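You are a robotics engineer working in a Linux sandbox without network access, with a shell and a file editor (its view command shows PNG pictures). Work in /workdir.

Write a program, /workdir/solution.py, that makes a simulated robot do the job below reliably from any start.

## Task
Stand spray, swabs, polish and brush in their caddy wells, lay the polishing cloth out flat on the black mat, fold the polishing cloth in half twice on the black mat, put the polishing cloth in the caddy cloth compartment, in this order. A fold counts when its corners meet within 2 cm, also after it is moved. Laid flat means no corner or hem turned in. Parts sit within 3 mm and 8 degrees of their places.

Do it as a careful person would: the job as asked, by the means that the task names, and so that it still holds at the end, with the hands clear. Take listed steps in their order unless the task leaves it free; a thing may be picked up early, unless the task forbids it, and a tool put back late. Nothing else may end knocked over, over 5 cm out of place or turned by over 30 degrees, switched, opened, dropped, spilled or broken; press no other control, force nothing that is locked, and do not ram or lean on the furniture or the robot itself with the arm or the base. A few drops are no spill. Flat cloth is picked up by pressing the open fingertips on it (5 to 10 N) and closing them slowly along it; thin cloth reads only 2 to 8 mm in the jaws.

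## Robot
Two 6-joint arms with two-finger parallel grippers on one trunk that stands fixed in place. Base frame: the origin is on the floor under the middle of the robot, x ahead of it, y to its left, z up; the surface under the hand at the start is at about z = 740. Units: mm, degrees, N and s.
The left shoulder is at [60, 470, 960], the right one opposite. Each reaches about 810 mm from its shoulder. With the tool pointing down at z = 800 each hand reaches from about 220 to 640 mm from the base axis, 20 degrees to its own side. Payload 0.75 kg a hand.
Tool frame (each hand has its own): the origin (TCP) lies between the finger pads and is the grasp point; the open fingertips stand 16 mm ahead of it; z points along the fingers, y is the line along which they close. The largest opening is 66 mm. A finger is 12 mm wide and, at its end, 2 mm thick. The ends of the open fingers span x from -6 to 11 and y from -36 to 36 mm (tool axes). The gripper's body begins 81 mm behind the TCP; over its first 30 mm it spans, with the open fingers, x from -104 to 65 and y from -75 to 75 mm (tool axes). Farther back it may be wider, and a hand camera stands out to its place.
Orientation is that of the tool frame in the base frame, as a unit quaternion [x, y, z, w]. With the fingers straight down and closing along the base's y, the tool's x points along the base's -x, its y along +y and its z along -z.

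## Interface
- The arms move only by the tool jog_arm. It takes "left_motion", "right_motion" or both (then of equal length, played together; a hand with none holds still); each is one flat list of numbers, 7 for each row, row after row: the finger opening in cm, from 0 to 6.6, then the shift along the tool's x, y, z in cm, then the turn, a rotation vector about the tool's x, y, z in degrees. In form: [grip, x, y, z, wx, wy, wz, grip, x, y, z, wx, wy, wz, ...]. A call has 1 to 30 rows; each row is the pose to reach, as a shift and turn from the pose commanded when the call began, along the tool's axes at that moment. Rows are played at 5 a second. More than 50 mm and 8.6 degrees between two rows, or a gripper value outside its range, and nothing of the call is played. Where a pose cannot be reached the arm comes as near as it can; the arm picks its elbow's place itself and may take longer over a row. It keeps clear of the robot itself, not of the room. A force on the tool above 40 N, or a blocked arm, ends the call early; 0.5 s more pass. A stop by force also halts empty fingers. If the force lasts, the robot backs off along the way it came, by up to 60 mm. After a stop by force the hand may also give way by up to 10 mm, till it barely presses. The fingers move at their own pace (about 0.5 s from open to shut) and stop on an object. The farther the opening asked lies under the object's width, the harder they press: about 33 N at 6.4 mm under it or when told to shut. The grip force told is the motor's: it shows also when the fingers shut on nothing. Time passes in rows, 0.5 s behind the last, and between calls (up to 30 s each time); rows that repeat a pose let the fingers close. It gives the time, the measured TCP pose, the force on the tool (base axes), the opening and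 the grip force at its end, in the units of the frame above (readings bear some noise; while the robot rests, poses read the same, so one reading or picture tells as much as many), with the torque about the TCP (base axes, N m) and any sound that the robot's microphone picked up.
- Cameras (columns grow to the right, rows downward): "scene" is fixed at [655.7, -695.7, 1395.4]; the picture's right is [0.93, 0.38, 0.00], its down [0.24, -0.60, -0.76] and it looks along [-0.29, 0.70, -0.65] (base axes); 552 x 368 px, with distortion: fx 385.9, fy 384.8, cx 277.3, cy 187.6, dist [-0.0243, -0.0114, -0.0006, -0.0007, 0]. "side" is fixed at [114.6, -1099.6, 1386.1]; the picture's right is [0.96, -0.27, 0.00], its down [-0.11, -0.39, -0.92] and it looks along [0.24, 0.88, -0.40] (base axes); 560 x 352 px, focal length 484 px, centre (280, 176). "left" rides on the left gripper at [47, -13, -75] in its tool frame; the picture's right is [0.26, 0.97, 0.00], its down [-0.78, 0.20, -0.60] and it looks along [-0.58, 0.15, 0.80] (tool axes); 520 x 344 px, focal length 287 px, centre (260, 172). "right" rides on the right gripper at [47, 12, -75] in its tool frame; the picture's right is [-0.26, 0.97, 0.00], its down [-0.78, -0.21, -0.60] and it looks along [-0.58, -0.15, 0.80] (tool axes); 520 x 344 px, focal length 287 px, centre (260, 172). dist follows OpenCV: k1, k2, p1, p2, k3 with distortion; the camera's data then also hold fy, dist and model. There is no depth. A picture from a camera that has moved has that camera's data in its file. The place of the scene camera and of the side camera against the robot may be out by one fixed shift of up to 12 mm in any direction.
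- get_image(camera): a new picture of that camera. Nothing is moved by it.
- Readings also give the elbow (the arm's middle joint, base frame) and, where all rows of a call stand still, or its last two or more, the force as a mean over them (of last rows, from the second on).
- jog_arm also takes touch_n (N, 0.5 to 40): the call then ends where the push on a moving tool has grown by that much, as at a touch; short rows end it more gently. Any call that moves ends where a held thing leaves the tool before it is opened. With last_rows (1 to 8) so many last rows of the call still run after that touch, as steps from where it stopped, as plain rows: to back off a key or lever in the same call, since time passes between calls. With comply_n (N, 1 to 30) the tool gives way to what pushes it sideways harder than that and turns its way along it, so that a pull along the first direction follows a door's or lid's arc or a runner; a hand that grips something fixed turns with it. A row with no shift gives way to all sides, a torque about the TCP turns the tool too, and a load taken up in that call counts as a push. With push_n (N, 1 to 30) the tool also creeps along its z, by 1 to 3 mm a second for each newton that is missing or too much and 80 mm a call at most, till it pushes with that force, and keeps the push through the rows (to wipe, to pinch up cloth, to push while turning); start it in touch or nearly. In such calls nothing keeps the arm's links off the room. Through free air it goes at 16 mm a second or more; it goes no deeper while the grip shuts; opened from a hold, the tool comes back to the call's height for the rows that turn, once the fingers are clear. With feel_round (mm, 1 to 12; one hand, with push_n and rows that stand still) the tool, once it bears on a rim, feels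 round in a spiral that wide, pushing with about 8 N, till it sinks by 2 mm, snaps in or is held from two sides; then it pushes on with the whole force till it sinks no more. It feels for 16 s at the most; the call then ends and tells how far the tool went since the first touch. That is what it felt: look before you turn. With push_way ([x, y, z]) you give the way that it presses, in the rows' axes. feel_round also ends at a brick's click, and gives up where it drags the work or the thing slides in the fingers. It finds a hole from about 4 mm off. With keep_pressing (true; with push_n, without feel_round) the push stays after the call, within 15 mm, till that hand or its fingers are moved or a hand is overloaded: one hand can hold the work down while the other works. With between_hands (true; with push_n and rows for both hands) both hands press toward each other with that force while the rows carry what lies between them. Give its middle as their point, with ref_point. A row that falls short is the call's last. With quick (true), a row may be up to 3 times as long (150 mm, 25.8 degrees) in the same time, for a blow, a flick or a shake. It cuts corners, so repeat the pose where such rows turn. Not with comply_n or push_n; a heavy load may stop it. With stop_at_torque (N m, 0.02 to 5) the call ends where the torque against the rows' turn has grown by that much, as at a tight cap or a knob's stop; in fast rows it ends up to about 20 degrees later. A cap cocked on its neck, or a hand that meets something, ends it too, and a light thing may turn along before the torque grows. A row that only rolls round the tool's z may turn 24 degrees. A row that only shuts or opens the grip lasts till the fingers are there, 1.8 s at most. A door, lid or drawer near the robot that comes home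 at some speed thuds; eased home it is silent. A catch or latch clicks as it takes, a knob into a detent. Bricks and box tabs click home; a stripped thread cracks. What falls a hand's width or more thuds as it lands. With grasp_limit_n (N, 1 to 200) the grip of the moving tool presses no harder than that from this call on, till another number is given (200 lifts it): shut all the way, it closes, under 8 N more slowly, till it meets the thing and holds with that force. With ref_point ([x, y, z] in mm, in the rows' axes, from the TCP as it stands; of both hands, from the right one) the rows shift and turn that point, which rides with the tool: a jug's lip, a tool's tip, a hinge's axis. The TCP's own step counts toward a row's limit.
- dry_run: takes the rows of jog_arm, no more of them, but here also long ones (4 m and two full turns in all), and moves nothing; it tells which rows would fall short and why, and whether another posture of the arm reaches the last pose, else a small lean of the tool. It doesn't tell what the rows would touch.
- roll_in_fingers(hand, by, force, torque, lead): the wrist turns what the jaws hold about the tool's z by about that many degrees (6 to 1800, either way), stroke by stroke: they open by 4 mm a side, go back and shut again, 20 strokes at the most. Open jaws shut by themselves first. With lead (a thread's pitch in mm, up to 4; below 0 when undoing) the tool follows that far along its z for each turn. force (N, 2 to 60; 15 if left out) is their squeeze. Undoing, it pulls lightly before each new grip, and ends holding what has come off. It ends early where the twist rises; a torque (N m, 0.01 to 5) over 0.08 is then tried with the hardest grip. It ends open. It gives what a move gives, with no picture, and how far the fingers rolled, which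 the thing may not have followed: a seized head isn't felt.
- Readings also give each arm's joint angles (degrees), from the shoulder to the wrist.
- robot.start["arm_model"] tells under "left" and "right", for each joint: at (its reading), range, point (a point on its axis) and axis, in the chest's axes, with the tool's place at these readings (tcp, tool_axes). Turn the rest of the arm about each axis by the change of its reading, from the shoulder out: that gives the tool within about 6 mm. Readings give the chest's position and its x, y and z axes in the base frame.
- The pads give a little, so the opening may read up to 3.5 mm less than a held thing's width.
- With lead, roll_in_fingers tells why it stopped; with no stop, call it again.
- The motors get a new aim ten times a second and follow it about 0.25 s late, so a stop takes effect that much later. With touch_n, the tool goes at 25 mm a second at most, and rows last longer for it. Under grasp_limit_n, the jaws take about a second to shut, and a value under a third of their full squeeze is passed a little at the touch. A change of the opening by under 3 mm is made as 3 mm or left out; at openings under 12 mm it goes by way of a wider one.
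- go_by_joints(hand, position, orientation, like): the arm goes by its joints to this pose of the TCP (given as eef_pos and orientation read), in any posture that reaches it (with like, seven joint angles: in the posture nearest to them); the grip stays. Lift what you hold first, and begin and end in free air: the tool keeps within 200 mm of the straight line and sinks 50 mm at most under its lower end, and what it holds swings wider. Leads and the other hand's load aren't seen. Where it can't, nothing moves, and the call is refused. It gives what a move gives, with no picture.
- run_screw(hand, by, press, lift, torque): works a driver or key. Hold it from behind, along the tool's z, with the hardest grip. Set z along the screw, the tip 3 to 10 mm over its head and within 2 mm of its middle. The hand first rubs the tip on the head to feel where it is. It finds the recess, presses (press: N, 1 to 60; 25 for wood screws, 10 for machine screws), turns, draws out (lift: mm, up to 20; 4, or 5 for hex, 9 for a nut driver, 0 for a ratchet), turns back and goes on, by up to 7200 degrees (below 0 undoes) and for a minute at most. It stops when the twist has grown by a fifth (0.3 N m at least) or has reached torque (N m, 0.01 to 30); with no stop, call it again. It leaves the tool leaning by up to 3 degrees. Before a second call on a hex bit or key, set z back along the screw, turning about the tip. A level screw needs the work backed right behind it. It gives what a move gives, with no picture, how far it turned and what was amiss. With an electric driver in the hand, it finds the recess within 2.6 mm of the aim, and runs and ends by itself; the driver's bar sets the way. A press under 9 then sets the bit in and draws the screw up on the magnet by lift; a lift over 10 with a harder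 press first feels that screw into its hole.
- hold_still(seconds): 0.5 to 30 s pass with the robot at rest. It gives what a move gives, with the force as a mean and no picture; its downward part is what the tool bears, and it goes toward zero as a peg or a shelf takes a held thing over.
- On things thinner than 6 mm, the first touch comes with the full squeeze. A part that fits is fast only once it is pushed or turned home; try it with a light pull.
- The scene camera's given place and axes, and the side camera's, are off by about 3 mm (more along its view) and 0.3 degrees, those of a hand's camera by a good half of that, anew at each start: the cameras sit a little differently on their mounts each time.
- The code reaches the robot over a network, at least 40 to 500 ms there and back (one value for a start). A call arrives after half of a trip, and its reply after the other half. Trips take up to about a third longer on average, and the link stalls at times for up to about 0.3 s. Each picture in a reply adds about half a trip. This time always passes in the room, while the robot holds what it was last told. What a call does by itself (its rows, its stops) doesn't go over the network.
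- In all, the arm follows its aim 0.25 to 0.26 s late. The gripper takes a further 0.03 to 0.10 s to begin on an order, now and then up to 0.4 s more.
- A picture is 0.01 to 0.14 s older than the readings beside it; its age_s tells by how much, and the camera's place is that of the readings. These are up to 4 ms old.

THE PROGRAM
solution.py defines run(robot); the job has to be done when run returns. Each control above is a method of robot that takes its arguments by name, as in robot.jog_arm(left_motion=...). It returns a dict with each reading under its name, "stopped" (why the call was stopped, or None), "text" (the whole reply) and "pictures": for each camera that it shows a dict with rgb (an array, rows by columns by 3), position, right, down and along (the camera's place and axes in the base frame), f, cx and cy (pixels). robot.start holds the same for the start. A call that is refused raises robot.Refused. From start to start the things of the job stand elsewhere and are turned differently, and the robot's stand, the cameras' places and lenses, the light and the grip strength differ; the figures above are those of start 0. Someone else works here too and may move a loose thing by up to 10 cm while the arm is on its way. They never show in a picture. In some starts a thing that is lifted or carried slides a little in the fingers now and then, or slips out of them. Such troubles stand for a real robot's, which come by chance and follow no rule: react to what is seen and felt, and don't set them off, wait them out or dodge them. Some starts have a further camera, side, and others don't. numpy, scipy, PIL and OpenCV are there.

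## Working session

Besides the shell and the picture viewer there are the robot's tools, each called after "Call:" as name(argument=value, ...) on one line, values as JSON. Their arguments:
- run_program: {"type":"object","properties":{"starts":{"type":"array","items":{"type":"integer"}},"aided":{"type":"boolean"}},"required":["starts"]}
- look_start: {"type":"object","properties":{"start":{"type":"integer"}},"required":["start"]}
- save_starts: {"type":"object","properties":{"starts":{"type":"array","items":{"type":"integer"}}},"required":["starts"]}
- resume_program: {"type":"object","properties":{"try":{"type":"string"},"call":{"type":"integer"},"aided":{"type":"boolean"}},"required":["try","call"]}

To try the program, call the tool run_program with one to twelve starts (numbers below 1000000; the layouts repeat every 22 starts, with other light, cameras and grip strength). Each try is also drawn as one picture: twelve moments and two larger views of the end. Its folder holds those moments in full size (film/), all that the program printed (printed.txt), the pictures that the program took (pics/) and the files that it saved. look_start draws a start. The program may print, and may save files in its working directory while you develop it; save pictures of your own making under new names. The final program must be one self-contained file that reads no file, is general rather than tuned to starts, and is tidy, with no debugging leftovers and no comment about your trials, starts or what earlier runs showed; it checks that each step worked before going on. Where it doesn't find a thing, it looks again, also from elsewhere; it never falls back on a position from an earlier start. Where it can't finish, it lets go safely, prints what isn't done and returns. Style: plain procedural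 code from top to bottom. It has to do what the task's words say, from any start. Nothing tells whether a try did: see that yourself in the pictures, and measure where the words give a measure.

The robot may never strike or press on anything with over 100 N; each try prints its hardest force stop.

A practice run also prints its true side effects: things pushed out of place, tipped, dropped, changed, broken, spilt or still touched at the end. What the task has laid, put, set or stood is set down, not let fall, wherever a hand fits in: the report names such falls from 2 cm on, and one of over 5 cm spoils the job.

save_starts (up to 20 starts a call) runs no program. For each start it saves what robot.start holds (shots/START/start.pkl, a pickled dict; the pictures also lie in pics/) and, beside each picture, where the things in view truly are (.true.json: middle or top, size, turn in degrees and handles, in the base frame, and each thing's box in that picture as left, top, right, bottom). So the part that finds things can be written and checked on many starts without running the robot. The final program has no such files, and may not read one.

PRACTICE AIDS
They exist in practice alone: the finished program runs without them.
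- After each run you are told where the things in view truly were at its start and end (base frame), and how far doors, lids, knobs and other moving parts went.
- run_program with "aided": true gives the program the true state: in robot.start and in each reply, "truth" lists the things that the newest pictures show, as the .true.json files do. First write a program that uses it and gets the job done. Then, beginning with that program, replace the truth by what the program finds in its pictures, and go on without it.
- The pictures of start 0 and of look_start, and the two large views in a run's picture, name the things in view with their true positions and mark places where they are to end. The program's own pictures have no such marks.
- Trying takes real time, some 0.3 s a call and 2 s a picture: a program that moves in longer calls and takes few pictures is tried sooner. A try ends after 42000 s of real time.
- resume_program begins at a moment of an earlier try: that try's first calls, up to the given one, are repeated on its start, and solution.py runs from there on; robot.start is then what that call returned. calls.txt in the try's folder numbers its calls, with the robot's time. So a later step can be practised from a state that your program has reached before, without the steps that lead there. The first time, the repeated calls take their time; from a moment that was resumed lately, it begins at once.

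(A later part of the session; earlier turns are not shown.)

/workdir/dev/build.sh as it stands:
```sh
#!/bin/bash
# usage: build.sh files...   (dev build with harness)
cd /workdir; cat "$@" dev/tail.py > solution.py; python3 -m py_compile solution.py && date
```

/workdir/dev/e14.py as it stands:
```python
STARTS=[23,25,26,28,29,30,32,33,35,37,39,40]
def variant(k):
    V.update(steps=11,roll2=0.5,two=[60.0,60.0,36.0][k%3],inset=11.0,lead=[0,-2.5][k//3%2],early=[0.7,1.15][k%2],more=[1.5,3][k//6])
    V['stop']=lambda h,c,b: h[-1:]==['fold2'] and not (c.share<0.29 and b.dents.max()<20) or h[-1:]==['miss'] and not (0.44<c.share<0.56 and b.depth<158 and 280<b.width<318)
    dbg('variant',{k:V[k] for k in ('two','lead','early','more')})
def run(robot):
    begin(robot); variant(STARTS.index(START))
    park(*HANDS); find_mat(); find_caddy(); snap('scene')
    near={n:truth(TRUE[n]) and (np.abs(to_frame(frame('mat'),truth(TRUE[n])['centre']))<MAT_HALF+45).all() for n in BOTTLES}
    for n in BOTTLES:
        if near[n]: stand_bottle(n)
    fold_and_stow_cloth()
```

```bash
cd /workdir && cat src/d_cloth.py
```

```text
# ---------------------------------------------------------------- spreading the cloth

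# distance from the end, height and roll of the hands while they lay down what hangs from them
SPREAD_PATH = ((360, 285, 0), (265, 230, 0), (75, 45, 0), (0, 28, 0))
FOLD_PATH = ((205, 160, 0), (145, 125, 0.2), (35, 25, 0.4), (0, 18, 0.6))
HEM, INSET, ALONG_HEM = 5.0, 23.0, 8.0
ASKEW = 0.52


def on_mat(x, y):
    """The place x behind the nearest line of the mat on which the hands work, and y left of its middle."""
    return from_frame(frame("mat"), (max(20 - MAT_HALF[0], 242 - frame("mat")[0]) + x, y))


def best_y():
    """How far left of the mat's middle both hands work best, with the fingers clear of the caddy."""
    return np.clip(-40 - frame("mat")[1], -25, 10)


def lies_on_mat(cloth):
    return (np.abs(to_frame(frame("mat"), cloth.edge)) < MAT_HALF + 4).all()


def hem_end(corner, sign):
    """A corner as the end of the hem that leaves it anticlockwise (1) or clockwise (-1).

    Gives the point, and the headings along that hem and across it.
    """
    return corner.point, corner.bisector - sign * np.pi / 4, corner.bisector + sign * np.pi / 4


def pinch_place(point, along, across):
    """Where to pinch beside the end of a hem, and the yaws that close across the hem."""
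    return point + ALONG_HEM * direction(along) + INSET * direction(across), [along, along + np.pi]


def pull(cloth, corner, end):
    """Draws a corner over the mat to the place end; tells whether a hand could reach it."""
    for hand, sign in product(("right", "left"), (1, -1)):
        goal = end - unit(end - SHOULDER[hand][:2]) * max(norm(end - SHOULDER[hand][:2]) - 565, 0)
        turn = np.clip(0.7 * wrap(frame("mat")[2] - 0.9 - corner.bisector), -0.8, 0.8)
        grips = best_grips({hand: grip_options(hand, *pinch_place(*hem_end(corner, sign)), turn, goal)})
        if grips:
            if pinch(cloth, grips, 35.0, 45, thickest=9):
                ends = {hand: (goal, grips[hand][1] + turn, 0.0)}
                carry([(between(grips, ends, share), 25, 0) for share in (0.3, 0.6, 1)], None, 100)
                smooth_out(ends, hem_end(corner, sign)[2] + turn)
            return True
    return False


def spread(cloth, hold):
    """Lifts the cloth at two places and lays it out on the mat; tells whether the hands could reach them.

    A hem that faces the robot stays on its side. Otherwise the hands go away from the robot, so that the
    corners that hang lowest come to lie where they are best reached.
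    """
    yaw = frame("mat")[2] + (0 if hold.facing else 0.15)
    middle = on_mat(25, best_y()) if hold.facing else on_mat(max(275, 545 - on_mat(0, 0)[0]), best_y() + 20)
    for hands in (HANDS,) if hold.facing else (HANDS[::-1], HANDS):
        places, options, turns, corners = dict(zip(hands, hold.places)), {}, {}, {}
        if abs(wrap(heading(places["left"][0] - places["right"][0]) - np.pi / 2)) > 1.75:
            continue
        for hand in HANDS:
            point, along, across = places[hand]
            corners[hand] = middle + SIGN[hand] * hold.length / 2 * direction(yaw + np.pi / 2)
            turns[hand] = wrap(yaw - SIGN[hand] * np.pi / 2 - along)
            options[hand] = grip_options(hand, *pinch_place(point, along, across), turns[hand], corners[hand])
            options[hand] += [(cost + 0.4, grip) for cost, grip in
                              grip_options(hand, *pinch_place(point, across, along), turns[hand], corners[hand])
                              if not hold.facing]
        grips = best_grips(options)
        if grips:
            S.held = [grip[0] for grip in grips.values()]
            if pinch(cloth, grips, 35.0, 45, thickest=9):
                ends = {hand: (from_frame(np.r_[corners[hand], turns[hand]], xy - places[hand][0]), start + turns[hand], 0)
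                        for hand, (xy, start, _) in grips.items()}
                level = best_grips({hand: grip_options(hand, xy, [end]) for hand, (xy, end, _) in ends.items()})
                drag_lay(grips, level or ends, yaw if hold.facing else yaw + np.pi, SPREAD_PATH)
                if level:
                    smooth_out(level, yaw if hold.facing else yaw + np.pi)
                else:
                    let_go(ends, yaw, roll=0.0)
                S.held = list(corners.values())
            return True
    return False


def find_holds(cloth, corners):
    """Pairs of places at which two hands might lift the cloth, each with its promise of laying it flat.

    Best are both ends of a hem, then a corner and a place along its hem, then any two tips far apart.
    """
    holds, count = [], len(cloth.edge)
    for a, b in permutations(corners, 2):
        arc, chord, places = (b.index - a.index) % count, norm(a.point - b.point), [hem_end(a, 1), hem_end(b, -1)]
        hem = np.exp(-((arc - SIDE + 8) / 40) ** 2) * ramp(chord, 200, 245) * ramp(chord, SIDE + 20, SIDE + 8)
        holds += [(weight * hem * a.quality * b.quality, places, SIDE - 3, facing)
                  for facing, weight in ((True, 1.6), (False, 0.6))]
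        if arc < count / 2 and chord > 180:
            holds.append((0.02 * (chord / SIDE) ** 2 * (0.5 + a.quality + b.quality), places, min(chord - 15, 345), False))
    for corner, sign, arc in product(corners, (1, -1), range(280, 160, -22)):
        run = cloth.edge[(corner.index + sign * np.arange(arc)) % count]
        along = heading(run[-30] - run[-1])
        place = (run[-1], along, along - sign * np.pi / 2)
        innermost = pinch_place(*place)[0] + 16 * direction(place[2])
        if cv2.pointPolygonTest(cloth.edge.astype(np.float32), tuple(innermost), True) > 4:
            score = 0.25 * corner.quality * (arc / 280) ** 2 * ramp(norm(run[-1] - run[0]) / arc, 0.88, 0.97)
            holds.append((score, [hem_end(corner, sign), place][::sign], arc, False))
    return [SimpleNamespace(score=score, places=places, length=length, facing=facing)
            for score, places, length, facing in sorted(holds, key=lambda hold: -hold[0]) if score > 0.001]


def open_up(cloth, history, dice):
    """Takes one step with a cloth that does not lie flat; returns its name.

    The places that were held last count for less, as they did not lead to a flat cloth.
    """
    corners = find_corners(cloth)
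    for corner in corners:
        fresh = min([ramp(norm(corner.point - xy), 40, 100) for xy in S.held], default=1)
        corner.quality = (corner.quality + 0.05) * (0.3 + 0.7 * fresh) * dice.uniform(0.8, 1)
    corners.sort(key=lambda corner: -corner.quality)
    S.held = []
    dbg("corners", [(c.point, round(c.quality, 2), true_corner(c.point)) for c in corners if c.quality > 0.1 or true_corner(c.point)])
    for corner in [] if history else corners:
        end = on_mat(55, min(to_frame(frame("mat"), corner.point)[1] + 140, 120))
        if corner.quality > 0.1 and unit(cloth.middle - corner.point)[0] > 0.65 and pull(cloth, corner, end):
            return "pull"
    for rank, hold in enumerate(find_holds(cloth, corners)):
        labels = [true_corner(place[0]) for place in hold.places]
        if spread(cloth, hold):
            dbg("hold", rank, hold.score, int(hold.length), labels)
            return "spread" if hold.facing else "turn"
    if any(pull(cloth, corner, on_mat(100, 0) + 0.3 * (corner.point - cloth.middle)) for corner in corners):
        return "pull"
    raise Unfinished("the cloth lies out of reach")


def draw_flat(cloth, box):
    """Draws the cloth away by its far corners, which unrolls the near hem; tells whether there was room for it."""
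    _, right, left, _ = box.corners
    along = unit(left - right)
    away = np.array([along[1], -along[0]])
    depth, side = to_frame(np.r_[(left + right) / 2, heading(away)], cloth.edge).T
    near = (depth < -SIDE / 2) & (cloth.inward @ away > 0.6)
    distance = np.clip(2 * (SIDE + depth[near].max()) + 20, 40, 110) if near.any() else 110
    x, y = to_frame(frame("mat"), (left + right) / 2)
    x = min(x + distance, MAT_HALF[0] - 70)
    distance = x - to_frame(frame("mat"), (left + right) / 2)[0]
    y += np.clip(best_y() - y, -distance / 3, distance / 3)
    yaw = heading(away) + np.clip(wrap(frame("mat")[2] - heading(away)), -distance / 600, distance / 600)
    goal, now = np.r_[from_frame(frame("mat"), (x, y)), yaw], np.r_[(left + right) / 2, heading(away)]
    grips, shifts = {}, {}
    for hand, back in product(HANDS, range(110, 10, -8)):
        place = np.array([-back, SIGN[hand] * (norm(left - right) / 2 - 14)])
        start, end = from_frame(now, place), from_frame(goal, place + [0, SIGN[hand] * (SIDE - norm(left - right)) / 2])
        options = grip_options(hand, end, [heading(end - SHOULDER[hand][:2])])
        if options and options[0][1][2] < 0.65 and reachable(hand, *tip_pose((start, *options[0][1][1:]))):
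            grips[hand], shifts[hand] = (start, *options[0][1][1:]), end - start
    dbg("draw_flat", distance, {hand: (to_frame(now, grips[hand][0]), shifts[hand]) for hand in grips})
    if distance < 25 or len(grips) < 2:
        return False
    goals = hover(cloth, grips, 0.0, 60)
    if goals:
        touch_down(goals, 4.0)
        move({hand: [(aim(hand)[0] + at(shifts[hand], 0), aim(hand)[1])] for hand in HANDS}, 30)
        rise({hand: (p + at(shifts[hand], 0), axes) for hand, (p, axes) in goals.items()}, 28, 20)
        S.held = [xy + distance * away for xy in S.held]
    return True


def iron(cloth, box, stretch):
    """Presses on the ends of the shorter diagonal and draws them apart.

    With stretch this takes out the creases between them; without, it only pulls the cloth square.
    """
    diagonals = norm(box.tips[:2] - box.tips[2:])
    right = diagonals.argmin()
    out = unit(box.tips[right + 2] - box.tips[right])
    places = {"left": box.tips[right + 2] - 9 * out, "right": box.tips[right] + 9 * out}
    grips = best_grips({hand: [(cost, (xy, *grip[1:])) for cost, grip in
                               grip_options(hand, xy + 20 * SIGN[hand] * out, [heading(xy - SHOULDER[hand][:2])])]
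                        for hand, xy in places.items()})
    goals = grips and hover(cloth, grips, 0.0, 60)
    if goals:
        touch_down(goals, 8.0 if stretch else 4.0)
        ways = {hand: SIGN[hand] * at(out, 0) for hand in HANDS}
        distance = 22 if stretch else np.ptp(diagonals) / 4 + V["more"]
        if stretch:
            move({hand: [(aim(hand)[0] + distance * ways[hand], aim(hand)[1])] for hand in HANDS}, 12)
        else:
            slide({hand: (pose(hand)[0] + distance * ways[hand], None) for hand in HANDS}, ways)
        S.reading = S.robot.hold_still(seconds=2)
        dbg("ironed", right, mism())
        rise({hand: (p + distance * ways[hand], axes) for hand, (p, axes) in goals.items()}, 28, 20)
    return bool(grips)


def is_flat(cloth, box, slack):
    """No corner or hem is turned in, and no side falls short by more than slack."""
    return (cloth.share > 0.94 and box.hollow < 10 and box.dents.max() < 12 and box.sides.min() > SIDE - slack
            and lies_on_mat(cloth))


def flatten(cloth, box, history):
    """Takes one step with a cloth that lies nearly flat; returns its name, or None if none is of use."""
    recent = history[max([k for k, step in enumerate(history) if step not in ("draw", "iron")], default=0):]
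    far_side_whole = box.sides[1] > SIDE - 28 and box.dents[1:3].max() < 12
    near_side_whole = box.sides[::2].min() > SIDE - 18 and max(box.hollow, *box.dents[::3]) < 9 and lies_on_mat(cloth)
    if cloth.share > 0.8 and far_side_whole and not near_side_whole and recent.count("draw") < 2:
        if draw_flat(cloth, box):
            return "draw"
    diagonals, ironed = norm(box.tips[:2] - box.tips[2:]), recent.count("iron")
    slack = box.sides.min() < SIDE - 14 or (not ironed and diagonals.min() < SIDE * np.sqrt(2) - 12)
    needed = slack or np.ptp(diagonals) > 10
    if cloth.share > 0.92 and box.dents.max() < 14 and needed and ironed < 3 and iron(cloth, box, slack and ironed < 2):
        return "iron"
    return None


# ---------------------------------------------------------------- folding and stowing the cloth

def line_grips(line, insets, end, across_end):
    """Grips at the ends of a fold's line (left end first), and the same grips with the line's middle at end."""
    across = heading(line[0] - line[1])
    turn = wrap(across_end - across)
    places = {hand: xy - SIGN[hand] * inset * direction(across) for hand, xy, inset in zip(HANDS, line, insets)}
    span = norm(places["left"] - places["right"])
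    ends = {hand: end + SIGN[hand] * span / 2 * direction(across_end) for hand in HANDS}
    grips = best_grips({hand: grip_options(hand, places[hand], [across, across + np.pi], turn, ends[hand])
                        for hand in HANDS}, 24.0)
    return grips, grips and {hand: (ends[hand], yaw + turn, lean * (hand == "left"))
                             for hand, (_, yaw, lean) in grips.items()}


def fold_first(cloth, box):
    """The spine is laid askew, so that both hands reach the ends of the next fold's line."""
    near_right, far_right, far_left, near_left = box.corners
    way = frame("mat")[2] - ASKEW
    creased = np.sign(np.mean([(xy - cloth.middle) @ direction(box.yaw) for xy in S.held] or [0]))
    line = [(near + far) / 2 + creased * 0.35 * np.clip(296 - side, 0, 12) * unit(far - near)
            for near, far, side in ((near_left, far_left, box.sides[2]), (near_right, far_right, box.sides[0]))]
    dbg("line", creased, box.sides)
    end = on_mat(np.clip(410 - on_mat(0, 0)[0], 135, 150), np.clip(-50 - frame("mat")[1], -24, -12)) - SIDE / 4 * direction(way)
    grips, ends = line_grips(line, (HEM, HEM), end, way + np.pi / 2)
    if grips and pinch(cloth, grips, 34.0, 170):
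        drag_lay(grips, ends, way, FOLD_PATH)
        let_go(ends, way, roll=0.6)
        S.held = [grip[0] for grip in ends.values()]
    return bool(grips)


def fold_second(cloth, box, attempt):
    """The left hand takes the spine and the right hand both layers of the open edge; returns the step's name."""
    near_right, far_right, far_left, near_left = box.corners
    lead = V["lead"] + (0, -3, 3)[attempt % 3]
    spine = (near_left + near_right) / 2
    hem = (far_left + far_right) / 2 + lead * unit(far_right - far_left)
    way = frame("mat")[2] + np.pi + ASKEW
    end = on_mat(185, np.clip(-30 - frame("mat")[1], -60, 60))
    grips, ends = line_grips([spine, hem], (HEM, V["inset"]), end, way - np.pi / 2)
    if not grips:
        return None
    if not pinch(cloth, grips, V["two"], 170, 5.0, 6.0, doubled=["right"]):
        return "miss"
    dbg("half", [grip_width(hand) for hand in HANDS], snap("left") and "", mism())
    drag_lay(grips, ends, way, ((190, 150, V["early"]), (145, 115, V["early"]), (90, 68, min(V["early"], 0.9)), (35, 25, 0.5), (0, 18, 0.5)))
    let_go(ends, way, roll=V["roll2"])
    S.held = [grip[0] for grip in ends.values()]
    return "fold2"


def trail(points, towards):
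    """The headings that a cloth takes up while it is drawn along these points."""
    headings = [towards]
    for step in np.diff(points, axis=0):
        headings.append(headings[-1] + norm(step) / 140 * np.sin(heading(step) - headings[-1]))
    return np.array(headings)


def stow(cloth, box):
    """Takes the folded cloth by its closed corner and draws it over the wall into the compartment."""
    closed, _, loose, _ = box.corners
    towards, final = heading(closed - loose), frame("caddy")[2] + np.pi / 4
    inner, force, height = 30.0, 4.0, 42.0
    opening, inward = inner + 10, -direction(towards)
    xy = closed + (inner - opening / 2) * inward
    start = closed + inner * inward
    end = from_frame(frame("caddy"), COMPARTMENT + [78, 84] - 0.5 * inner)
    routes = []
    for x, y in product(range(-110, -20, 10), range(-140, -20, 20)):
        via = from_frame(frame("caddy"), (x, y))
        points = np.r_[np.linspace(start, via, 9), np.linspace(via, end, 9)[1:]]
        headings = trail(points, towards)
        routes.append((300 * abs(headings[-1] - final) + norm(via - start) + norm(end - via), points, headings))
    _, points, headings = min(routes, key=lambda route: route[0])
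    dbg("route", to_frame(frame("caddy"), points[[0, 8, 16]]).ravel(), np.degrees(headings[[0, 8, 16]] - final))
    grips = best_grips({"left": grip_options("left", xy, [towards - np.pi / 2], final - towards, end)})
    if grips and pinch(cloth, grips, opening, 100, force, 9, at(inward, 0)):
        _, yaw, lean = grips["left"]
        ends = {"left": (end, yaw + final - towards, 0.0)}
        carry([({"left": (point, yaw + now - towards, lean * max(1 - k / 6, 0))}, height, 0.4 * ramp(k, 8, 13))
               for k, (point, now) in enumerate(zip(points, headings))], final, 60)
        dbg("lay", grip_width("left"), mism())
        let_go(ends, final, 16, 0.4)
    return bool(grips)


def fold_and_stow_cloth():
    """Looks at the cloth, takes the step that its shape calls for, and looks again."""
    folds, history, dice, S.held = 0, [], np.random.default_rng(0), []
    for _ in range(V["steps"]):
        park(*HANDS)
        loosen("caddy", 3, 0.02)
        cloth = see_cloth()
        if not cloth:
            raise Unfinished("the cloth was not found")
        box = fit_box(cloth, frame("mat")[2] + (0 if not folds or cloth.share > 0.8 else -ASKEW if cloth.share > 0.4 else np.pi))
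        report(history, cloth, box); checkpoint(str(len(history)), history=history, folds=folds)
        if history[-1:] == ["stow"] and not lies_on_mat(cloth):
            return
        if V.get("stop") and V["stop"](history, cloth, box):
            return
        if step := flatten(cloth, box, history):
            folds = 0
        elif is_flat(cloth, box, 19) and fold_first(cloth, box):
            folds, step = 1, "fold1"
        elif folds and 0.44 < cloth.share < 0.56 and box.depth < 158 and 280 < box.width < 318 and (step := fold_second(cloth, box, history.count("miss"))):
            folds = 2
        elif folds == 2 and cloth.share < 0.29 and box.dents.max() < 20 and stow(cloth, box):
            step = "stow"
        else:
            folds, step = 0, open_up(cloth, history, dice)
        history.append(step)
    raise Unfinished("the cloth is not folded and stowed")
```

```bash
cd /workdir && cat dev/e15.py dev/common.py dev/b.sh dev/tail.py
```

```text
STARTS=[55+22*k for k in range(12)]
def variant(k):
    V.update(steps=11,more=1.5,kind=['press','press60','air','scoop'][k%4],lift=[[45,30,30,0],[30,15,45,0],[60,45,20,0]][k//4][k%4],hs=[42,34,50][k//4],inner=[30,20][k%2])
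    V['stop']=lambda h,c,b: h[-1:]==['fold2'] and not (c.share<0.29 and b.dents.max()<20) or h.count('miss')>2 or h[-1:]==['miss'] and not (0.44<c.share<0.56 and b.depth<158 and 280<b.width<318)
    dbg('variant',{k:V[k] for k in ('kind','lift','hs','inner')})
LAYS={'base':(80,0,((190,150,.7),(145,115,.7),(90,68,.7),(35,25,.5),(0,18,.5))),
 'low':(80,0,((195,160,0),(170,120,.3),(75,25,.6),(50,8,.8),(25,6,.8),(0,6,.8))),
 'lowvert':(80,0,((195,160,0),(170,120,0),(75,25,0),(50,8,0),(25,6,0),(0,6,0))),
 'tipdrag':(80,0,((195,160,0),(185,112,0),(100,105,0),(20,25,.5),(0,12,.5))),
 'steep':(80,0,((110,160,0),(105,130,0),(80,95,0),(10,22,.5),(0,12,.5))),
 'fast':(240,0,((195,160,0),(0,12,.6))),
 'wide':(80,5,((190,150,.7),(145,115,.7),(90,68,.7),(35,25,.5),(0,18,.5))),
 'middrag':(80,0,((195,160,0),(180,120,.4),(130,60,.8),(60,50,.8),(25,15,.8),(0,8,.8))),
 'back':(80,0,((195,160,0),(145,125,-.4),(35,25,-.4),(20,12,.2),(0,8,.8))),
 'lean':(80,4,((195,160,0),(170,120,.3),(75,25,.6),(50,8,.85),(25,6,.85),(0,6,.85))),
 'roll':(80,0,((190,150,1.1),(145,115,1.1),(90,68,1.1),(40,25,.95),(15,12,.85),(0,9,.85)))}
def scoop(goal,inward):
    way=at(direction(inward),0); p,axes=goal
    turned=tipped(axes,inward,0.1); goal=(p+TIP*(axes-turned)[:,2]+2*UP,turned)
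    touch_down({'right':(goal[0]-7*way,turned)},4.0); slide({'right':goal},{'right':way})
    work_fingers(['right'],0.0,4.0,way)
    return goal[0]+17*way,turned
def fold_second(cloth,box,attempt):
    near_right,far_right,far_left,near_left=box.corners
    kind=V['kind'] if not attempt else 'plain'
    spine=(near_left+near_right)/2; hem=(far_left+far_right)/2-1.0*unit(far_right-far_left)
    way=np.pi+0.03
    end=on_mat(max(150,400-on_mat(0,0)[0]),np.clip(-45-frame("mat")[1],-60,80))
    out=unit(hem-spine)
    if kind=='scoop':
        across=heading(-out); turn=wrap(way-np.pi/2-across)
        places={'left':spine+HEM*out,'right':hem-30*out}; span=norm(places['left']-places['right'])
        es={h:end+SIGN[h]*span/2*direction(way-np.pi/2) for h in HANDS}
        grips=best_grips({h:grip_options(h,places[h],np.array([0,np.pi])+across+(h=='right')*np.pi/2,turn,es[h]) for h in HANDS},20.0)
        ends=grips and {h:(es[h],y+turn,l*(h=='left')) for h,(_,y,l) in grips.items()}
    else: grips,ends=line_grips([spine,hem],(HEM,11.0),end,way-np.pi/2)
    dbg('grips',grips and {h:np.degrees(g[1:]) for h,g in grips.items()})
    if not grips: return None
    if kind=='plain':
        if not pinch(cloth,grips,60.0,170,5.0,6.0,doubled=['right']): return 'miss'
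    else:
        opens={'press':(36.,37.),'press60':(60.,37.),'air':(60.,45.),'scoop':(36.,34.)}[kind]
        goals=hover(cloth,grips,opens[0],170)
        if not goals: return 'miss'
        set_grip('right',opens[1],2)
        left={'left':goals['left']}
        touch_down(left,6.0)
        if kind=='scoop': goals['right']=scoop((goals['right'][0]+17*at(out,0),goals['right'][1]),heading(-out))
        work_fingers(left,0.0,6.0)
        if kind!='scoop':
            rise({'left':(goals['left'][0]+(V['lift']**2/300+3)*at(out,0),goals['left'][1])},V['lift'])
            dbg('TRY tent',grip_width('left'),snap('right') and '',mism())
            right={'right':goals['right']}
            if kind=='air':
                right={'right':(goals['right'][0]-2*UP,goals['right'][1])}; lower(right); settle(right,1.0); dbg('TRY air',pose('right')[0]-right['right'][0],snap('right') and '')
                work_fingers(right,0.0,0)
            else:
                touch_down(right,4.0); dbg('TRY pressed',mism()); work_fingers(right,0.0,4.0)
        dbg('shut',[grip_width(h) for h in HANDS],snap('right') and '',mism())
        if not (0.7<grip_width('left')<6 and (0.7 if kind=='scoop' else 2.9)<grip_width('right')<6):
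            touch_down(left,4.0); press('right',4.0); work_fingers(HANDS,62.0,5.0); rise(goals,28)
            return 'miss'
        rise(goals,max(V['lift'],28))
    dbg("half",[grip_width(h) for h in HANDS],mism())
    above=shifted(ends,185*direction(way))
    carry([(grips,80,0),(grips,160,0)],way,90)
    carry([(between(grips,above,s),160,0) for s in (.25,.5,.75,1)],way,90)
    for name,(speed,wide,path) in LAYS.items():
        es={h:(xy+SIGN[h]*wide*direction(way-np.pi/2),y,l-0.35*(name=='lean' and h=='right' and kind!='scoop')) for h,(xy,y,l) in ends.items()}
        carry([(shifted(es,150*direction(way)),160,0),(shifted(es,path[0][0]*direction(way)),160,0)],way,120)
        S.reading=S.robot.hold_still(seconds=1)
        if name in('base','wide','roll'): dbg('hang',[grip_width(h) for h in HANDS],mism(way))
        for d,h,r in path: carry([(shifted(es,d*direction(way)),h,r)],way,speed)
        dbg('LAY',name,[(round(float(np.arcsin(pose(h)[1][:2,2]@direction(way))),2),int((pose(h)[0]+TIP*pose(h)[1][:,2])[2]-TABLE)) for h in HANDS],mism(way))
    dbg('lay',[0],snap('right') and '',mism(way))
    let_go(ends,way,roll=0.85)
    S.held=[g[0] for g in ends.values()]
    return 'fold2'
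def stow(cloth,box):
    closed,_,loose,_=box.corners
    towards,final=heading(closed-loose),frame("caddy")[2]+np.pi/4
    inner,force,height=V['inner'],4.0,V['hs']
    opening,inward=inner+10.0,-direction(towards)
    xy=closed+(inner-opening/2)*inward; start=closed+inner*inward
    end=from_frame(frame("caddy"),COMPARTMENT+[78,84]-0.5*inner)
    routes=[]
    for x,y in product(range(-150,-20,10),range(-160,-20,20)):
        via=from_frame(frame("caddy"),(x,y))
        points=np.r_[np.linspace(start,via,9),np.linspace(via,end,9)[1:]]
        headings=trail(points,towards)
        routes.append((300*abs(headings[-1]-final)+norm(via-start)+norm(end-via),points,headings))
    _,points,headings=min(routes,key=lambda r:r[0])
    dbg("route",to_frame(frame("caddy"),points[[0,8,16]]).ravel(),np.degrees(headings[[0,8,16]]-final))
    grips=best_grips({"left":grip_options("left",xy,[towards-np.pi/2],final-towards,end)})
    if grips and pinch(cloth,grips,opening,100,force,9,at(inward,0)):
        _,yaw,lean=grips["left"]
        ends={"left":(end,yaw+final-towards,0.0)}
        st=[({"left":(point,yaw+now-towards,lean*max(1-k/6,0))},height,0.4*ramp(k,8,13)) for k,(point,now) in enumerate(zip(points,headings))]
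        dbg('STOW',0,grip_width('left'),mism(box.yaw))
        for a,b in ((0,4),(4,7),(7,10),(10,13),(13,17)):
            carry(st[a:b],final,60); dbg('STOW',b,grip_width('left'),mism(box.yaw+headings[b-1]-towards))
        let_go(ends,final,16,0.4); dbg('STOW',99,0,mism(box.yaw+headings[-1]-towards))
    return bool(grips)
def run(robot):
    begin(robot); variant(STARTS.index(START))
    park(*HANDS); find_mat(); find_caddy(); snap('scene')
    near={n:truth(TRUE[n]) and (np.abs(to_frame(frame('mat'),truth(TRUE[n])['centre']))<MAT_HALF+45).all() for n in BOTTLES}
    for n in BOTTLES:
        if near[n]: stand_bottle(n)
    fold_and_stow_cloth()


import os
START=int(os.getcwd().split('start')[-1].split('_')[0]) if 'start' in os.getcwd() else 0
V={}
def mism(way=None):
    snap('scene'); t=truth('polishing')
    if not t: return ''
    c=np.array(t['own_corners']); d=lambda i,j:int(norm(c[i]-c[j]))
    out='D%d,%d,%d,%d,%d,%d top%d'%(d(0,3),d(1,2),d(0,1),d(3,2),d(0,2),d(1,3),t['top_z']-740)
    if way is not None:
        l=np.c_[to_frame(np.r_[c[:,:2].mean(0),way],c),c[:,2]-740]; out+=' '+''.join('(%d,%d,%d)'%tuple(np.round(p)) for p in l)
    return out
def true_corner(p,r=25):
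    t=truth('polishing')
    if not t: return ''
    d=norm(np.array(t['own_corners'])[:,:2]-p); return 'c%d:%d'%(d.argmin(),d.min()) if d.min()<r else ''
def report(history,cloth,box):
    I=lambda v:','.join('%d'%round(x) for x in v); m=mism(box.yaw if cloth.share<0.56 and history[-1:] and history[-1][:4] in('fold','stow') else None); t=truth('polishing')
    dbg('SEE',(history or ['-'])[-1],'s%.2f'%cloth.share,'%dx%d'%(box.depth,box.width),'S'+I(box.sides),'d'+I(box.dents),'h%d'%box.hollow,'o%.2f'%t['lies_open'] if t else '',m,'|',np.degrees(box.yaw),to_frame(frame('mat'),cloth.middle),tcloth())
def local(xy,way):
    snap('scene'); t=truth('polishing')
    if not t: return ''
    c=np.array(t['own_corners']); return ''.join('(%d,%d,%d)'%tuple(np.round(p)) for p in np.c_[to_frame(np.r_[xy,way],c),c[:,2]-740])
cd /workdir; dev/build.sh src/a_core.py src/b_bottles.py src/c_see.py src/c_hands.py src/d_cloth.py dev/common.py ${1:-dev/e14.py}

# ================= development harness
import pickle as _pickle, traceback as _tb, time as _time
np.set_printoptions(precision=1, suppress=True, linewidth=220)
_LOG = []; _OUT = []
def dbg(*a):
    s = f"[{len(_LOG)} t{S.reading['time_s']:.0f}] " + " ".join(f"{x:.2f}" if isinstance(x, (float, np.floating)) else str(x) for x in a)
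    _OUT.append(s)
    if getattr(S, 'echo', False): print(s)
def truth(name):
    for t in getattr(S, 'truth', []):
        if t['name'].startswith(name): return t
def tcloth():
    t = truth('polishing')
    return (np.array(t['own_corners']).astype(int).tolist(), t['lies_open'], t['top_z']) if t else None
TRUE = {'spray': 'spray', 'swabs': 'swab', 'polish': 'polish b', 'brush': 'lens'}
def checkpoint(name, **extra):
    dbg('CHECKPOINT', name); _pickle.dump(({k: v for k, v in vars(S).items() if k not in ('robot', 'views')}, extra), open(f'cp_{name}.pkl', 'wb'))
def restore(robot, path):
    st, extra = _pickle.load(open('/workdir/runs/' + path, 'rb')); vars(S).update(st); S.robot = robot; return extra
class _Proxy:
    def __init__(self, robot):
        self._r = robot; self.start = robot.start; self.Refused = robot.Refused
        S.truth = robot.start.get('truth', [])
    def __getattr__(self, name):
        def call(**kw):
            r = getattr(self._r, name)(**kw)
            if 'truth' in r: S.truth = r['truth']
            slim = dict(r); slim['pictures'] = {k: {a: b for a, b in p.items() if a != 'rgb'} for k, p in r.get('pictures', {}).items()}
            if name != 'dry_run':
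                _LOG.append((name, kw, slim))
                extra = [l for l in r.get('text', '').split('\n') if l and not l.startswith(('left_', 'right_', 'chest', 'time_s', 'taken', 'stops so far', 'stopped in', 'left joints', 'right joints'))]
                if extra or r.get('stopped'): dbg('   REPLY', r.get('stopped'), extra)
            return r
        return call
_run = run
def run(robot):
    t0 = _time.time()
    try: _run(_Proxy(robot))
    except Exception:
        _OUT.append(_tb.format_exc()); print(_tb.format_exc()[-60:])
    finally:
        _OUT.append(f'real {_time.time() - t0:.0f}')
        _pickle.dump((robot.start, _LOG, {k: v for k, v in vars(S).items() if k not in ('robot', 'views')}), open('log.pkl', 'wb')); open('dbg.txt', 'w').write('\n'.join(_OUT) + '\n')
```

```bash
cd /workdir && cat src/b_bottles.py
```

```text
# ---------------------------------------------------------------- finding the bottles

# body and cap: radius, lowest and highest point of the cylinder; hold: height of the grasp point
BOTTLES = {
    "spray": SimpleNamespace(body=(16.0, 3, 73), cap=(6.0, 92, 102), colours=("white", "blue"), hold=64),
    "swabs": SimpleNamespace(body=(13.0, 3, 70), cap=(13.5, 72, 82), colours=("green", "white"), hold=62),
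    "polish": SimpleNamespace(body=(12.0, 3, 55), cap=(7.5, 63, 74), colours=("yellow", "black"), hold=52),
    "brush": SimpleNamespace(body=(8.8, 3, 55), cap=(7.7, 66, 80), colours=("red", "black"), hold=52),
}
# the mix of red, green and blue in which each colour stands out from table, mat and caddy
INK = {"white": (0, 0, 1), "blue": (-1, 0, 1), "green": (-1, 1, 0), "yellow": (0, 1, -1), "red": (1, -1, 0),
       "black": (0, -1, 0)}


def colour_map(view, colour):
    """How much each pixel has this colour, from 0 to 1."""
    r, g, b = np.moveaxis(view.rgb / view.light[..., None], -1, 0)
    if colour == "blue":
        return ramp(b - g, 0.22, 0.38) * ramp(b - r, 0.35, 0.55)
    if colour == "green":
        return ramp(g - np.maximum(r, b), 0.25, 0.5)
    if colour == "yellow":
        return ramp(g - b, 0.44, 0.62) * ramp(-np.abs(r - g - 0.3), -0.4, -0.28)
    if colour == "red":
        return ramp(r - g, 0.42, 0.7) * ramp(b - g, -0.5, -0.38)
    if colour == "black":
        return ramp(-view.light, -160, -125) * ramp(-view.colourful, -0.5, -0.33)
    return ramp(view.light, 125, 160) * ramp(-view.colourful, -0.38, -0.25)


def bottle_evidence(view, name, feet, axis):
    """For each foot: how well the picture shows this bottle there, and how much of it is in sight."""
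    bottle = BOTTLES[name]
    body, cap = (colour_map(view, colour) for colour in bottle.colours)
    if name == "spray":
        body = np.maximum(body, cap)
    height = (view.p - feet) @ axis
    towards = view.p - feet - height[:, None] * axis
    distance, towards = norm(towards), unit(towards)
    side = np.cross(axis, towards)

    def share(image, places, hiding):
        h, t, s = np.array(places, float).T[..., None]
        pixels = project(view, feet + h[..., None] * axis + t[..., None] * towards + s[..., None] * side)
        seen = sample(view.free, pixels, 0)
        for radius, low, top in hiding:
            for level in np.linspace(low, top, 4):
                way = (level - h) / (height - h)
                seen = seen * ((way < 0) | (np.hypot(t + way * (distance - t), s * (1 - way)) > radius + 1))
        return (sample(image, pixels) * seen).sum(0) / np.maximum(seen.sum(0), 1), seen.mean(0)

    radius, _, top = bottle.body
    heights = np.linspace(18, top - 4, 6)
    inner, seen = share(body, [(h, t * radius, s * radius) for h in heights
                               for t, s in ((0.7, -0.6), (0.9, 0), (0.7, 0.6))], [bottle.cap])
    outer, _ = share(body, [(h, 0, s * (radius + 5)) for h in heights for s in (-1, 1)]
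                     + [(0, radius + 6, 0), (0, radius + 12, 0)], [bottle.body, bottle.cap])
    radius, _, top = bottle.cap
    crown, cap_seen = share(cap, [(top - 2, *(radius * 0.6 * direction(a))) for a in range(6)], [])
    return np.sqrt(np.maximum(inner - outer, 0) * (0.05 + 0.95 * crown)), seen * cap_seen


def search_bottle(views, name, centre=(450, 150), half=(290, 470), lying=False):
    """The best score, foot and axis for a bottle standing or lying in an area of the table."""
    radius, _, top = BOTTLES[name].body
    middles = at(table_grid(centre, half, 3.0).reshape(-1, 2), TABLE + (radius if lying else top / 2))
    coloured = sum(sample(colour_map(view, colour), project(view, middles), 0) for view in views
                   for colour in BOTTLES[name].colours if colour != "black")
    x, y = to_frame(frame("mat"), middles).T
    middles = middles[(coloured > 0.4) & (x > -280) & (y < 560)]
    axes = at(direction(np.radians(np.arange(0, 360, 10))).T, 0) if lying else UP[None]
    best = (0.0, None, None)
    for axis in axes if len(middles) else []:
        feet = middles - axis * top / 2
        fits, seen = np.moveaxis([bottle_evidence(view, name, feet, axis) for view in views], 1, 0)
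        score = (fits * seen).sum(0) / (seen.sum(0) + 0.2)
        if score.max() > best[0]:
            best = (score.max(), feet[score.argmax()], axis)
    dbg("search", name, lying, *best)
    return best


def bottle_outline(name, foot, axis, eye):
    """Points on the silhouette of body and cap as seen from eye, the way along it and the way into it."""
    towards = eye - foot - ((eye - foot) @ axis) * axis
    distance, towards = norm(towards), unit(towards)
    side = np.cross(axis, towards)
    rows = []
    for (radius, low, top), end in ((BOTTLES[name].body, 1), (BOTTLES[name].cap, -1)):
        angle = np.arccos(min(radius / distance, 0.95))
        for sign in (-1, 1):
            outward = np.cos(angle) * towards + sign * np.sin(angle) * side
            rows += [(foot + h * axis + radius * outward, axis, -outward) for h in np.linspace(low + 2, top - 2, 10 + 5 * end)]
        for angle in np.linspace(-1.1, 1.1, 13):
            outward = end * (np.cos(angle) * towards + np.sin(angle) * side)
            rim = foot + (1.5 if end > 0 else top - 0.3) * axis + (radius - 0.2) * outward
            rows.append((rim, np.cross(axis, outward), -outward))
    return np.moveaxis(np.array(rows), 1, 0)


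def fit_bottle(view, name, foot, axis, shifts, turns, spans=(6, 4, 2.5)):
    """Fits a bottle's silhouette. The rows of shifts and turns span one sigma of its freedom.

    The turns are about the grasp point. Returns foot, axis and the share of the outline that fits.
    """
    freedom = np.array([np.r_[v, 0, 0, 0] for v in shifts] + [np.r_[0, 0, 0, v] for v in turns])
    hold = BOTTLES[name].hold
    body, cap = (view.rgb @ INK[colour] for colour in BOTTLES[name].colours)

    def placed(v):
        change = v @ freedom
        turned = rot(change[3:]) @ axis
        return foot + change[:3] + hold * (axis - turned), turned

    x = np.zeros(len(freedom))
    for span in spans:
        points, tangents, inward = bottle_outline(name, *placed(x), view.p)
        pixels = project(view, points)
        normals = unit((project(view, points + tangents) - pixels)[:, ::-1] * [-1, 1])
        normals *= np.sign(((project(view, points + inward) - pixels) * normals).sum(1))[:, None]
        offsets = np.arange(-span - 3, span + 3.1, 0.5)
        lines = pixels[:, None] + normals[:, None] * offsets[:, None]
        free = sample(view.free, lines) > 0.99
        profiles = np.r_[sample(body, lines[:43]), sample(cap, lines[43:])]
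        found, shift = strongest_step(profiles, free[:, :-12] & free[:, 12:], offsets, 10)
        edges = pixels + normals * shift[:, None]

        def residual(v):
            return ((project(view, bottle_outline(name, *placed(v), view.p)[0]) - edges) * normals).sum(1)[found]

        x, _ = robust_fit(residual, x, np.zeros(len(x)), np.eye(len(x)), span / 2, span / 3)
    return (*placed(x), (np.abs(residual(x)) < 1.5).sum() / max(free[:, 6:-6].all(1).sum(), 20))


def sight_bottle(view, name, reach=130):
    """Updates a standing bottle's place from one picture; tells whether it was seen."""
    score, *found = search_bottle([view], name, S.bottles[name][0][:2], (reach, reach))
    if score > 0.4:
        foot, axis, quality = fit_bottle(view, name, *found, 3 * np.eye(3)[:2], [])
        dbg("sight", name, foot, quality, truth(TRUE[name]) and truth(TRUE[name])["centre"])
        S.bottles[name] = (foot, axis) if quality > 0.4 else found
    return score > 0.4


def survey():
    """Looks over the table until every bottle that is not in its well has been seen."""
    names = [name for name in BOTTLES if name not in S.filled]
    views = []
    for x, yaw in ((320, 0.0), (450, -0.5), (290, -1.2), (580, None)):
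        views += [calibrate(snap_at("left", at((x, y), TABLE + 30), 340, yaw, 0.36)) for y in range(420, -90, -100)]
        best = {name: search_bottle(views, name) for name in names}
        for name in names:
            if best[name][0] < 0.55:
                best[name] = max(best[name], search_bottle(views, name, lying=True), key=lambda option: option[0])
            S.bottles[name] = best[name][1:] if best[name][0] > 0.25 else None
        if min(option[0] for option in best.values()) > 0.5:
            return


# ---------------------------------------------------------------- standing the bottles in their wells

def well_rim(name):
    return at(from_frame(frame("caddy"), WELLS[name][:2]), CADDY_TOP)


def other_bottles(name):
    """Place, radius and top of every other bottle."""
    return [(place[0][:2], BOTTLES[other].body[0], place[0][2] + BOTTLES[other].cap[2] * place[1][2])
            for other, place in S.bottles.items() if other != name and place]


def grasp_axes(name, point):
    """The most upright reachable tool axes that keep the open fingers away from the other bottles."""
    outward = heading(point - SHOULDER["left"])
    best = (-np.inf, None)
    for turn in np.radians(np.arange(-75, 76, 7.5)):
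        for lean in np.radians(np.arange(0, 41, 4)):
            axes = tool_axes(outward + turn, lean)
            if all(reachable("left", point + rise * UP, axes) for rise in (0, 50, 110)):
                room = 25.0
                for xy, radius, top in other_bottles(name):
                    x, y = np.abs(to_frame(np.r_[point[:2], outward + turn], xy))
                    spread = BOTTLES[name].body[0] + 16 + 0.45 * max(top + TIP - point[2], 0)
                    room = min(room, norm(np.maximum([x - 18, y - spread], 0)) - radius)
                best = max(best, (room - 4 * abs(turn) - 60 * lean, axes), key=lambda option: option[0])
                break
    return best[1]


def creep(hand, goal, axes, step=4.0, free_above=0.0):
    """Goes straight down in short steps while working off the sideways error.

    Below the height free_above it ends where the hand no longer follows; tells whether it arrived.
    """
    height = pose(hand)[0][2]
    while height > goal[2] + 0.01:
        height = max(height - step, goal[2])
        free = pose(hand)[0][2] > free_above
        lag = pose(hand)[0][2] - aim(hand)[0][2]
        rebase(hand, np.array([0.7, 0.7, 0.7 * free]), 0.3 * free)
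        if go(hand, at(goal, height), axes, speed=5 * step + 5) or (not free and lag > 7):
            return False
    return abs(pose(hand)[0][2] - goal[2]) < 4


def pick_standing(name):
    """Takes a standing bottle; returns its foot and axis in the tool's frame, or None."""
    bottle = BOTTLES[name]
    opening = min(2 * bottle.body[0] + 26, OPEN)
    for _ in range(4):
        foot = S.bottles[name][0]
        point = foot + bottle.hold * UP
        axes = grasp_axes(name, point)
        if axes is None:
            return None
        above = max([TABLE + bottle.cap[2]] + [top for xy, _, top in other_bottles(name) if norm(xy - foot[:2]) < 110])
        back = -35 * direction(heading(-axes[:, 0]))
        travel("left", at(point[:2] + back, above + 45), axes, TABLE + 150, opening=OPEN)
        if not sight_bottle(look("left"), name):
            return None
        if norm(S.bottles[name][0] - foot) > 20:
            continue
        foot = S.bottles[name][0]
        go("left", at(foot, above + 30), axes, 120, opening)
        settle({"left": (at(foot, above + 30), axes)}, 2.5, 2)
        if not sight_bottle(look("left"), name, 24) or norm(S.bottles[name][0] - foot) > 8:
            continue
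        point = S.bottles[name][0] + bottle.hold * UP
        if go("left", point + 16 * UP, axes, 70):
            go("left", at(point, above + 45))
            continue
        creep("left", point, axes, 8)
        settle({"left": (point, axes)}, 1.8, 2)
        set_grip("left", 2 * bottle.body[0] + 6, 2)
        set_grip("left", 0, 4)
        p, axes = pose("left")
        dbg("grip", name, grip_width("left"), p - point, S.reading["left_finger_force"])
        if holding(name):
            in_tool = axes.T @ (S.bottles[name][0] - p)
            return in_tool - [0, (in_tool + bottle.hold * axes[2])[1], 0], axes[2]
        set_grip("left", opening)
        go("left", at(point, above + 45))
    return None


def holding(name):
    return -6 < grip_width("left") - 2 * BOTTLES[name].body[0] < 3


def carry_route(name, start, end):
    """A short way for a bottle's foot that stays low and clear of the other bottles."""
    best = (np.inf, None, None)
    for via in [(start + end) / 2] + list(table_grid((start + end) / 2, (150, 150), 30).reshape(-1, 2)):
        route = np.r_[np.linspace(start, via, 20), np.linspace(via, end, 20)]
        height = CADDY_TOP + 32
        for xy, radius, top in other_bottles(name):
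            if norm(route - xy).min() < min(radius + 44, norm(start - xy) - 1, norm(end - xy) - 1):
                height = max(height, top + 28)
        cost = norm(via - start) + norm(end - via) + 5 * height + 1000 * (not 220 < norm(via - SHOULDER["left"][:2]) < 570)
        best = min(best, (cost, via, height), key=lambda option: option[0])
    return best[1:]


def upright_axes(held, yaw):
    """Tool axes that hold the bottle upright, with the fingers closing across the heading yaw."""
    up = held[1]
    across = unit(np.array([0.0, 1.0, 0.0]) - up[1] * up)
    return rz(yaw) @ np.array([np.cross(across, up), across, up])


def measure_held(name, held):
    """Looks at the bottle in the hand and at the caddy; returns the bottle's foot and axis in the tool's frame."""
    view = look("left")
    p, axes = pose("left")
    fits = []
    for slide, swing in [(0, 0)] + [(slide, swing) for slide in (0, 7, 14, 21) for swing in (0, -0.15, 0.15)]:
        turn = ry(swing)
        fits.append(fit_bottle(view, name, p + axes @ turn @ (held[0] - slide * held[1]), axes @ turn @ held[1],
                               axes.T * [[3], [1.5], [3]], axes.T[:2] * [[0.015], [0.04]], (10, 6, 4, 2.5)))
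        if fits[0][2] > 0.7:
            break
    foot, axis, quality = max(fits, key=lambda fit: fit[2])
    dbg("held", name, axes.T @ (foot - p), axes.T @ axis * 57, quality, len(fits), view.hits, "off", foot - well_rim(name), truth(TRUE[name]))
    return (axes.T @ (foot - p), axes.T @ axis) if quality > 0.5 else held


def insert(name, held):
    """Carries the held bottle to its well and stands it in; tells whether it went home."""
    p, axes = pose("left")
    start = (p + axes @ held[0])[:2]
    via, height = carry_route(name, start, well_rim(name)[:2])
    yaw = frame("caddy")[2]
    first, last = aim("left")[1], upright_axes(held, yaw)
    middle = rot(rotvec(last @ first.T) / 2) @ first
    for xy, turned in ((start, first), (via, middle), (well_rim(name), last)):
        go("left", at(xy, height + 6) - turned @ held[0], turned, 130)
        if not holding(name):
            return False
        rebase("left", 0.5, 0.3)
    for _ in range(3):
        for gap in (30, 12, 3):
            axes = upright_axes(held, yaw)
            goal = well_rim(name) + gap * UP - axes @ held[0]
            if pose("left")[0][2] > goal[2] + 24:
                go("left", goal + 14 * UP, axes, 70)
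            creep("left", goal, axes, 6 if gap > 10 else 3, free_above=goal[2] - gap + 10)
            held = measure_held(name, held)
        goal = well_rim(name) - axes @ held[0]
        if not creep("left", goal - 14 * UP, axes, 3, free_above=goal[2] + 10):
            dbg("blocked", pose("left")[0] - goal, S.reading["left_wrist_force"])
            feel = {"feel_round": 4} if pose("left")[0][2] > goal[2] - 5 else {}
            play({"left": [(*aim("left"), 0)] * 8}, push_n=7, push_way=[float(v) for v in -axes[2]], **feel)
            rebase("left")
        dbg("sunk", pose("left")[0] - goal, S.reading["left_wrist_force"])
        loosen("caddy", 1.5, 0.01)
        if pose("left")[0][2] < goal[2] - 8 and norm((pose("left")[0] - goal)[:2]) < 7.5:
            creep("left", at(pose("left")[0], goal[2] - 30), axes, 4, free_above=np.inf)
            dbg("home", pose("left")[0] - goal, S.reading["left_wrist_force"], truth(TRUE[name]))
            return True
        go("left", goal + 30 * UP, axes, 70)
        held = measure_held(name, held)
        if not holding(name):
            return False
        if norm(held[1] - first.T @ UP) > 0.09:
            break
    stand_back(name, held, (start, via), height, heading(-first[:, 0]))
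    return False


def stand_back(name, held, route, height, yaw):
    """Stands the held bottle on the table where it came from."""
    axes = upright_axes(held, yaw)
    for xy in (well_rim(name), *route[::-1]):
        go("left", at(xy, height + 6) - axes @ held[0], axes, 130)
        rebase("left", 0.5, 0.3)
    goal = at(route[0], TABLE) - axes @ held[0]
    creep("left", goal - 8 * UP, axes, 4, free_above=goal[2] + 4)


def seated(name):
    """Looks whether the bottle stands on the floor of its well."""
    seat = at(well_rim(name), CADDY_FLOOR)
    view = calibrate(snap_at("left", seat + 40 * UP, 230, frame("caddy")[2] - 0.9, row=-0.15))
    foot, _, quality = fit_bottle(view, name, seat, UP, np.diag([0.7, 0.7, 5.0]), [])
    shown = bottle_evidence(view, name, seat[None], UP)[0][0]
    dbg("seated", name, foot - seat, quality, shown, truth(TRUE[name]), truth("disc") and truth("disc")["centre"])
    return shown > 0.12 and quality > 0.33 and foot[2] < seat[2] + 4


def stand_bottle(name):
    for _ in range(6):
        if not S.bottles.get(name):
            survey()
        held = S.bottles[name] and S.bottles[name][1][2] > 0.5 and pick_standing(name)
        home = held and insert(name, held)
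        rebase("left", np.array([0.7, 0.7, 0.5]))
        go("left", aim("left")[0], opening=2 * BOTTLES[name].body[0] + 22)
        go("left", at(aim("left")[0], TABLE + 170), speed=120)
        set_grip("left", OPEN, 2)
        if home and seated(name):
            S.filled.add(name)
            S.bottles[name] = (at(well_rim(name), CADDY_FLOOR), UP)
            return
        dbg("RETRY", name, held, home, truth(TRUE[name]))
        S.bottles[name] = None
    raise Unfinished(f"the {name} would not go into its well")
```

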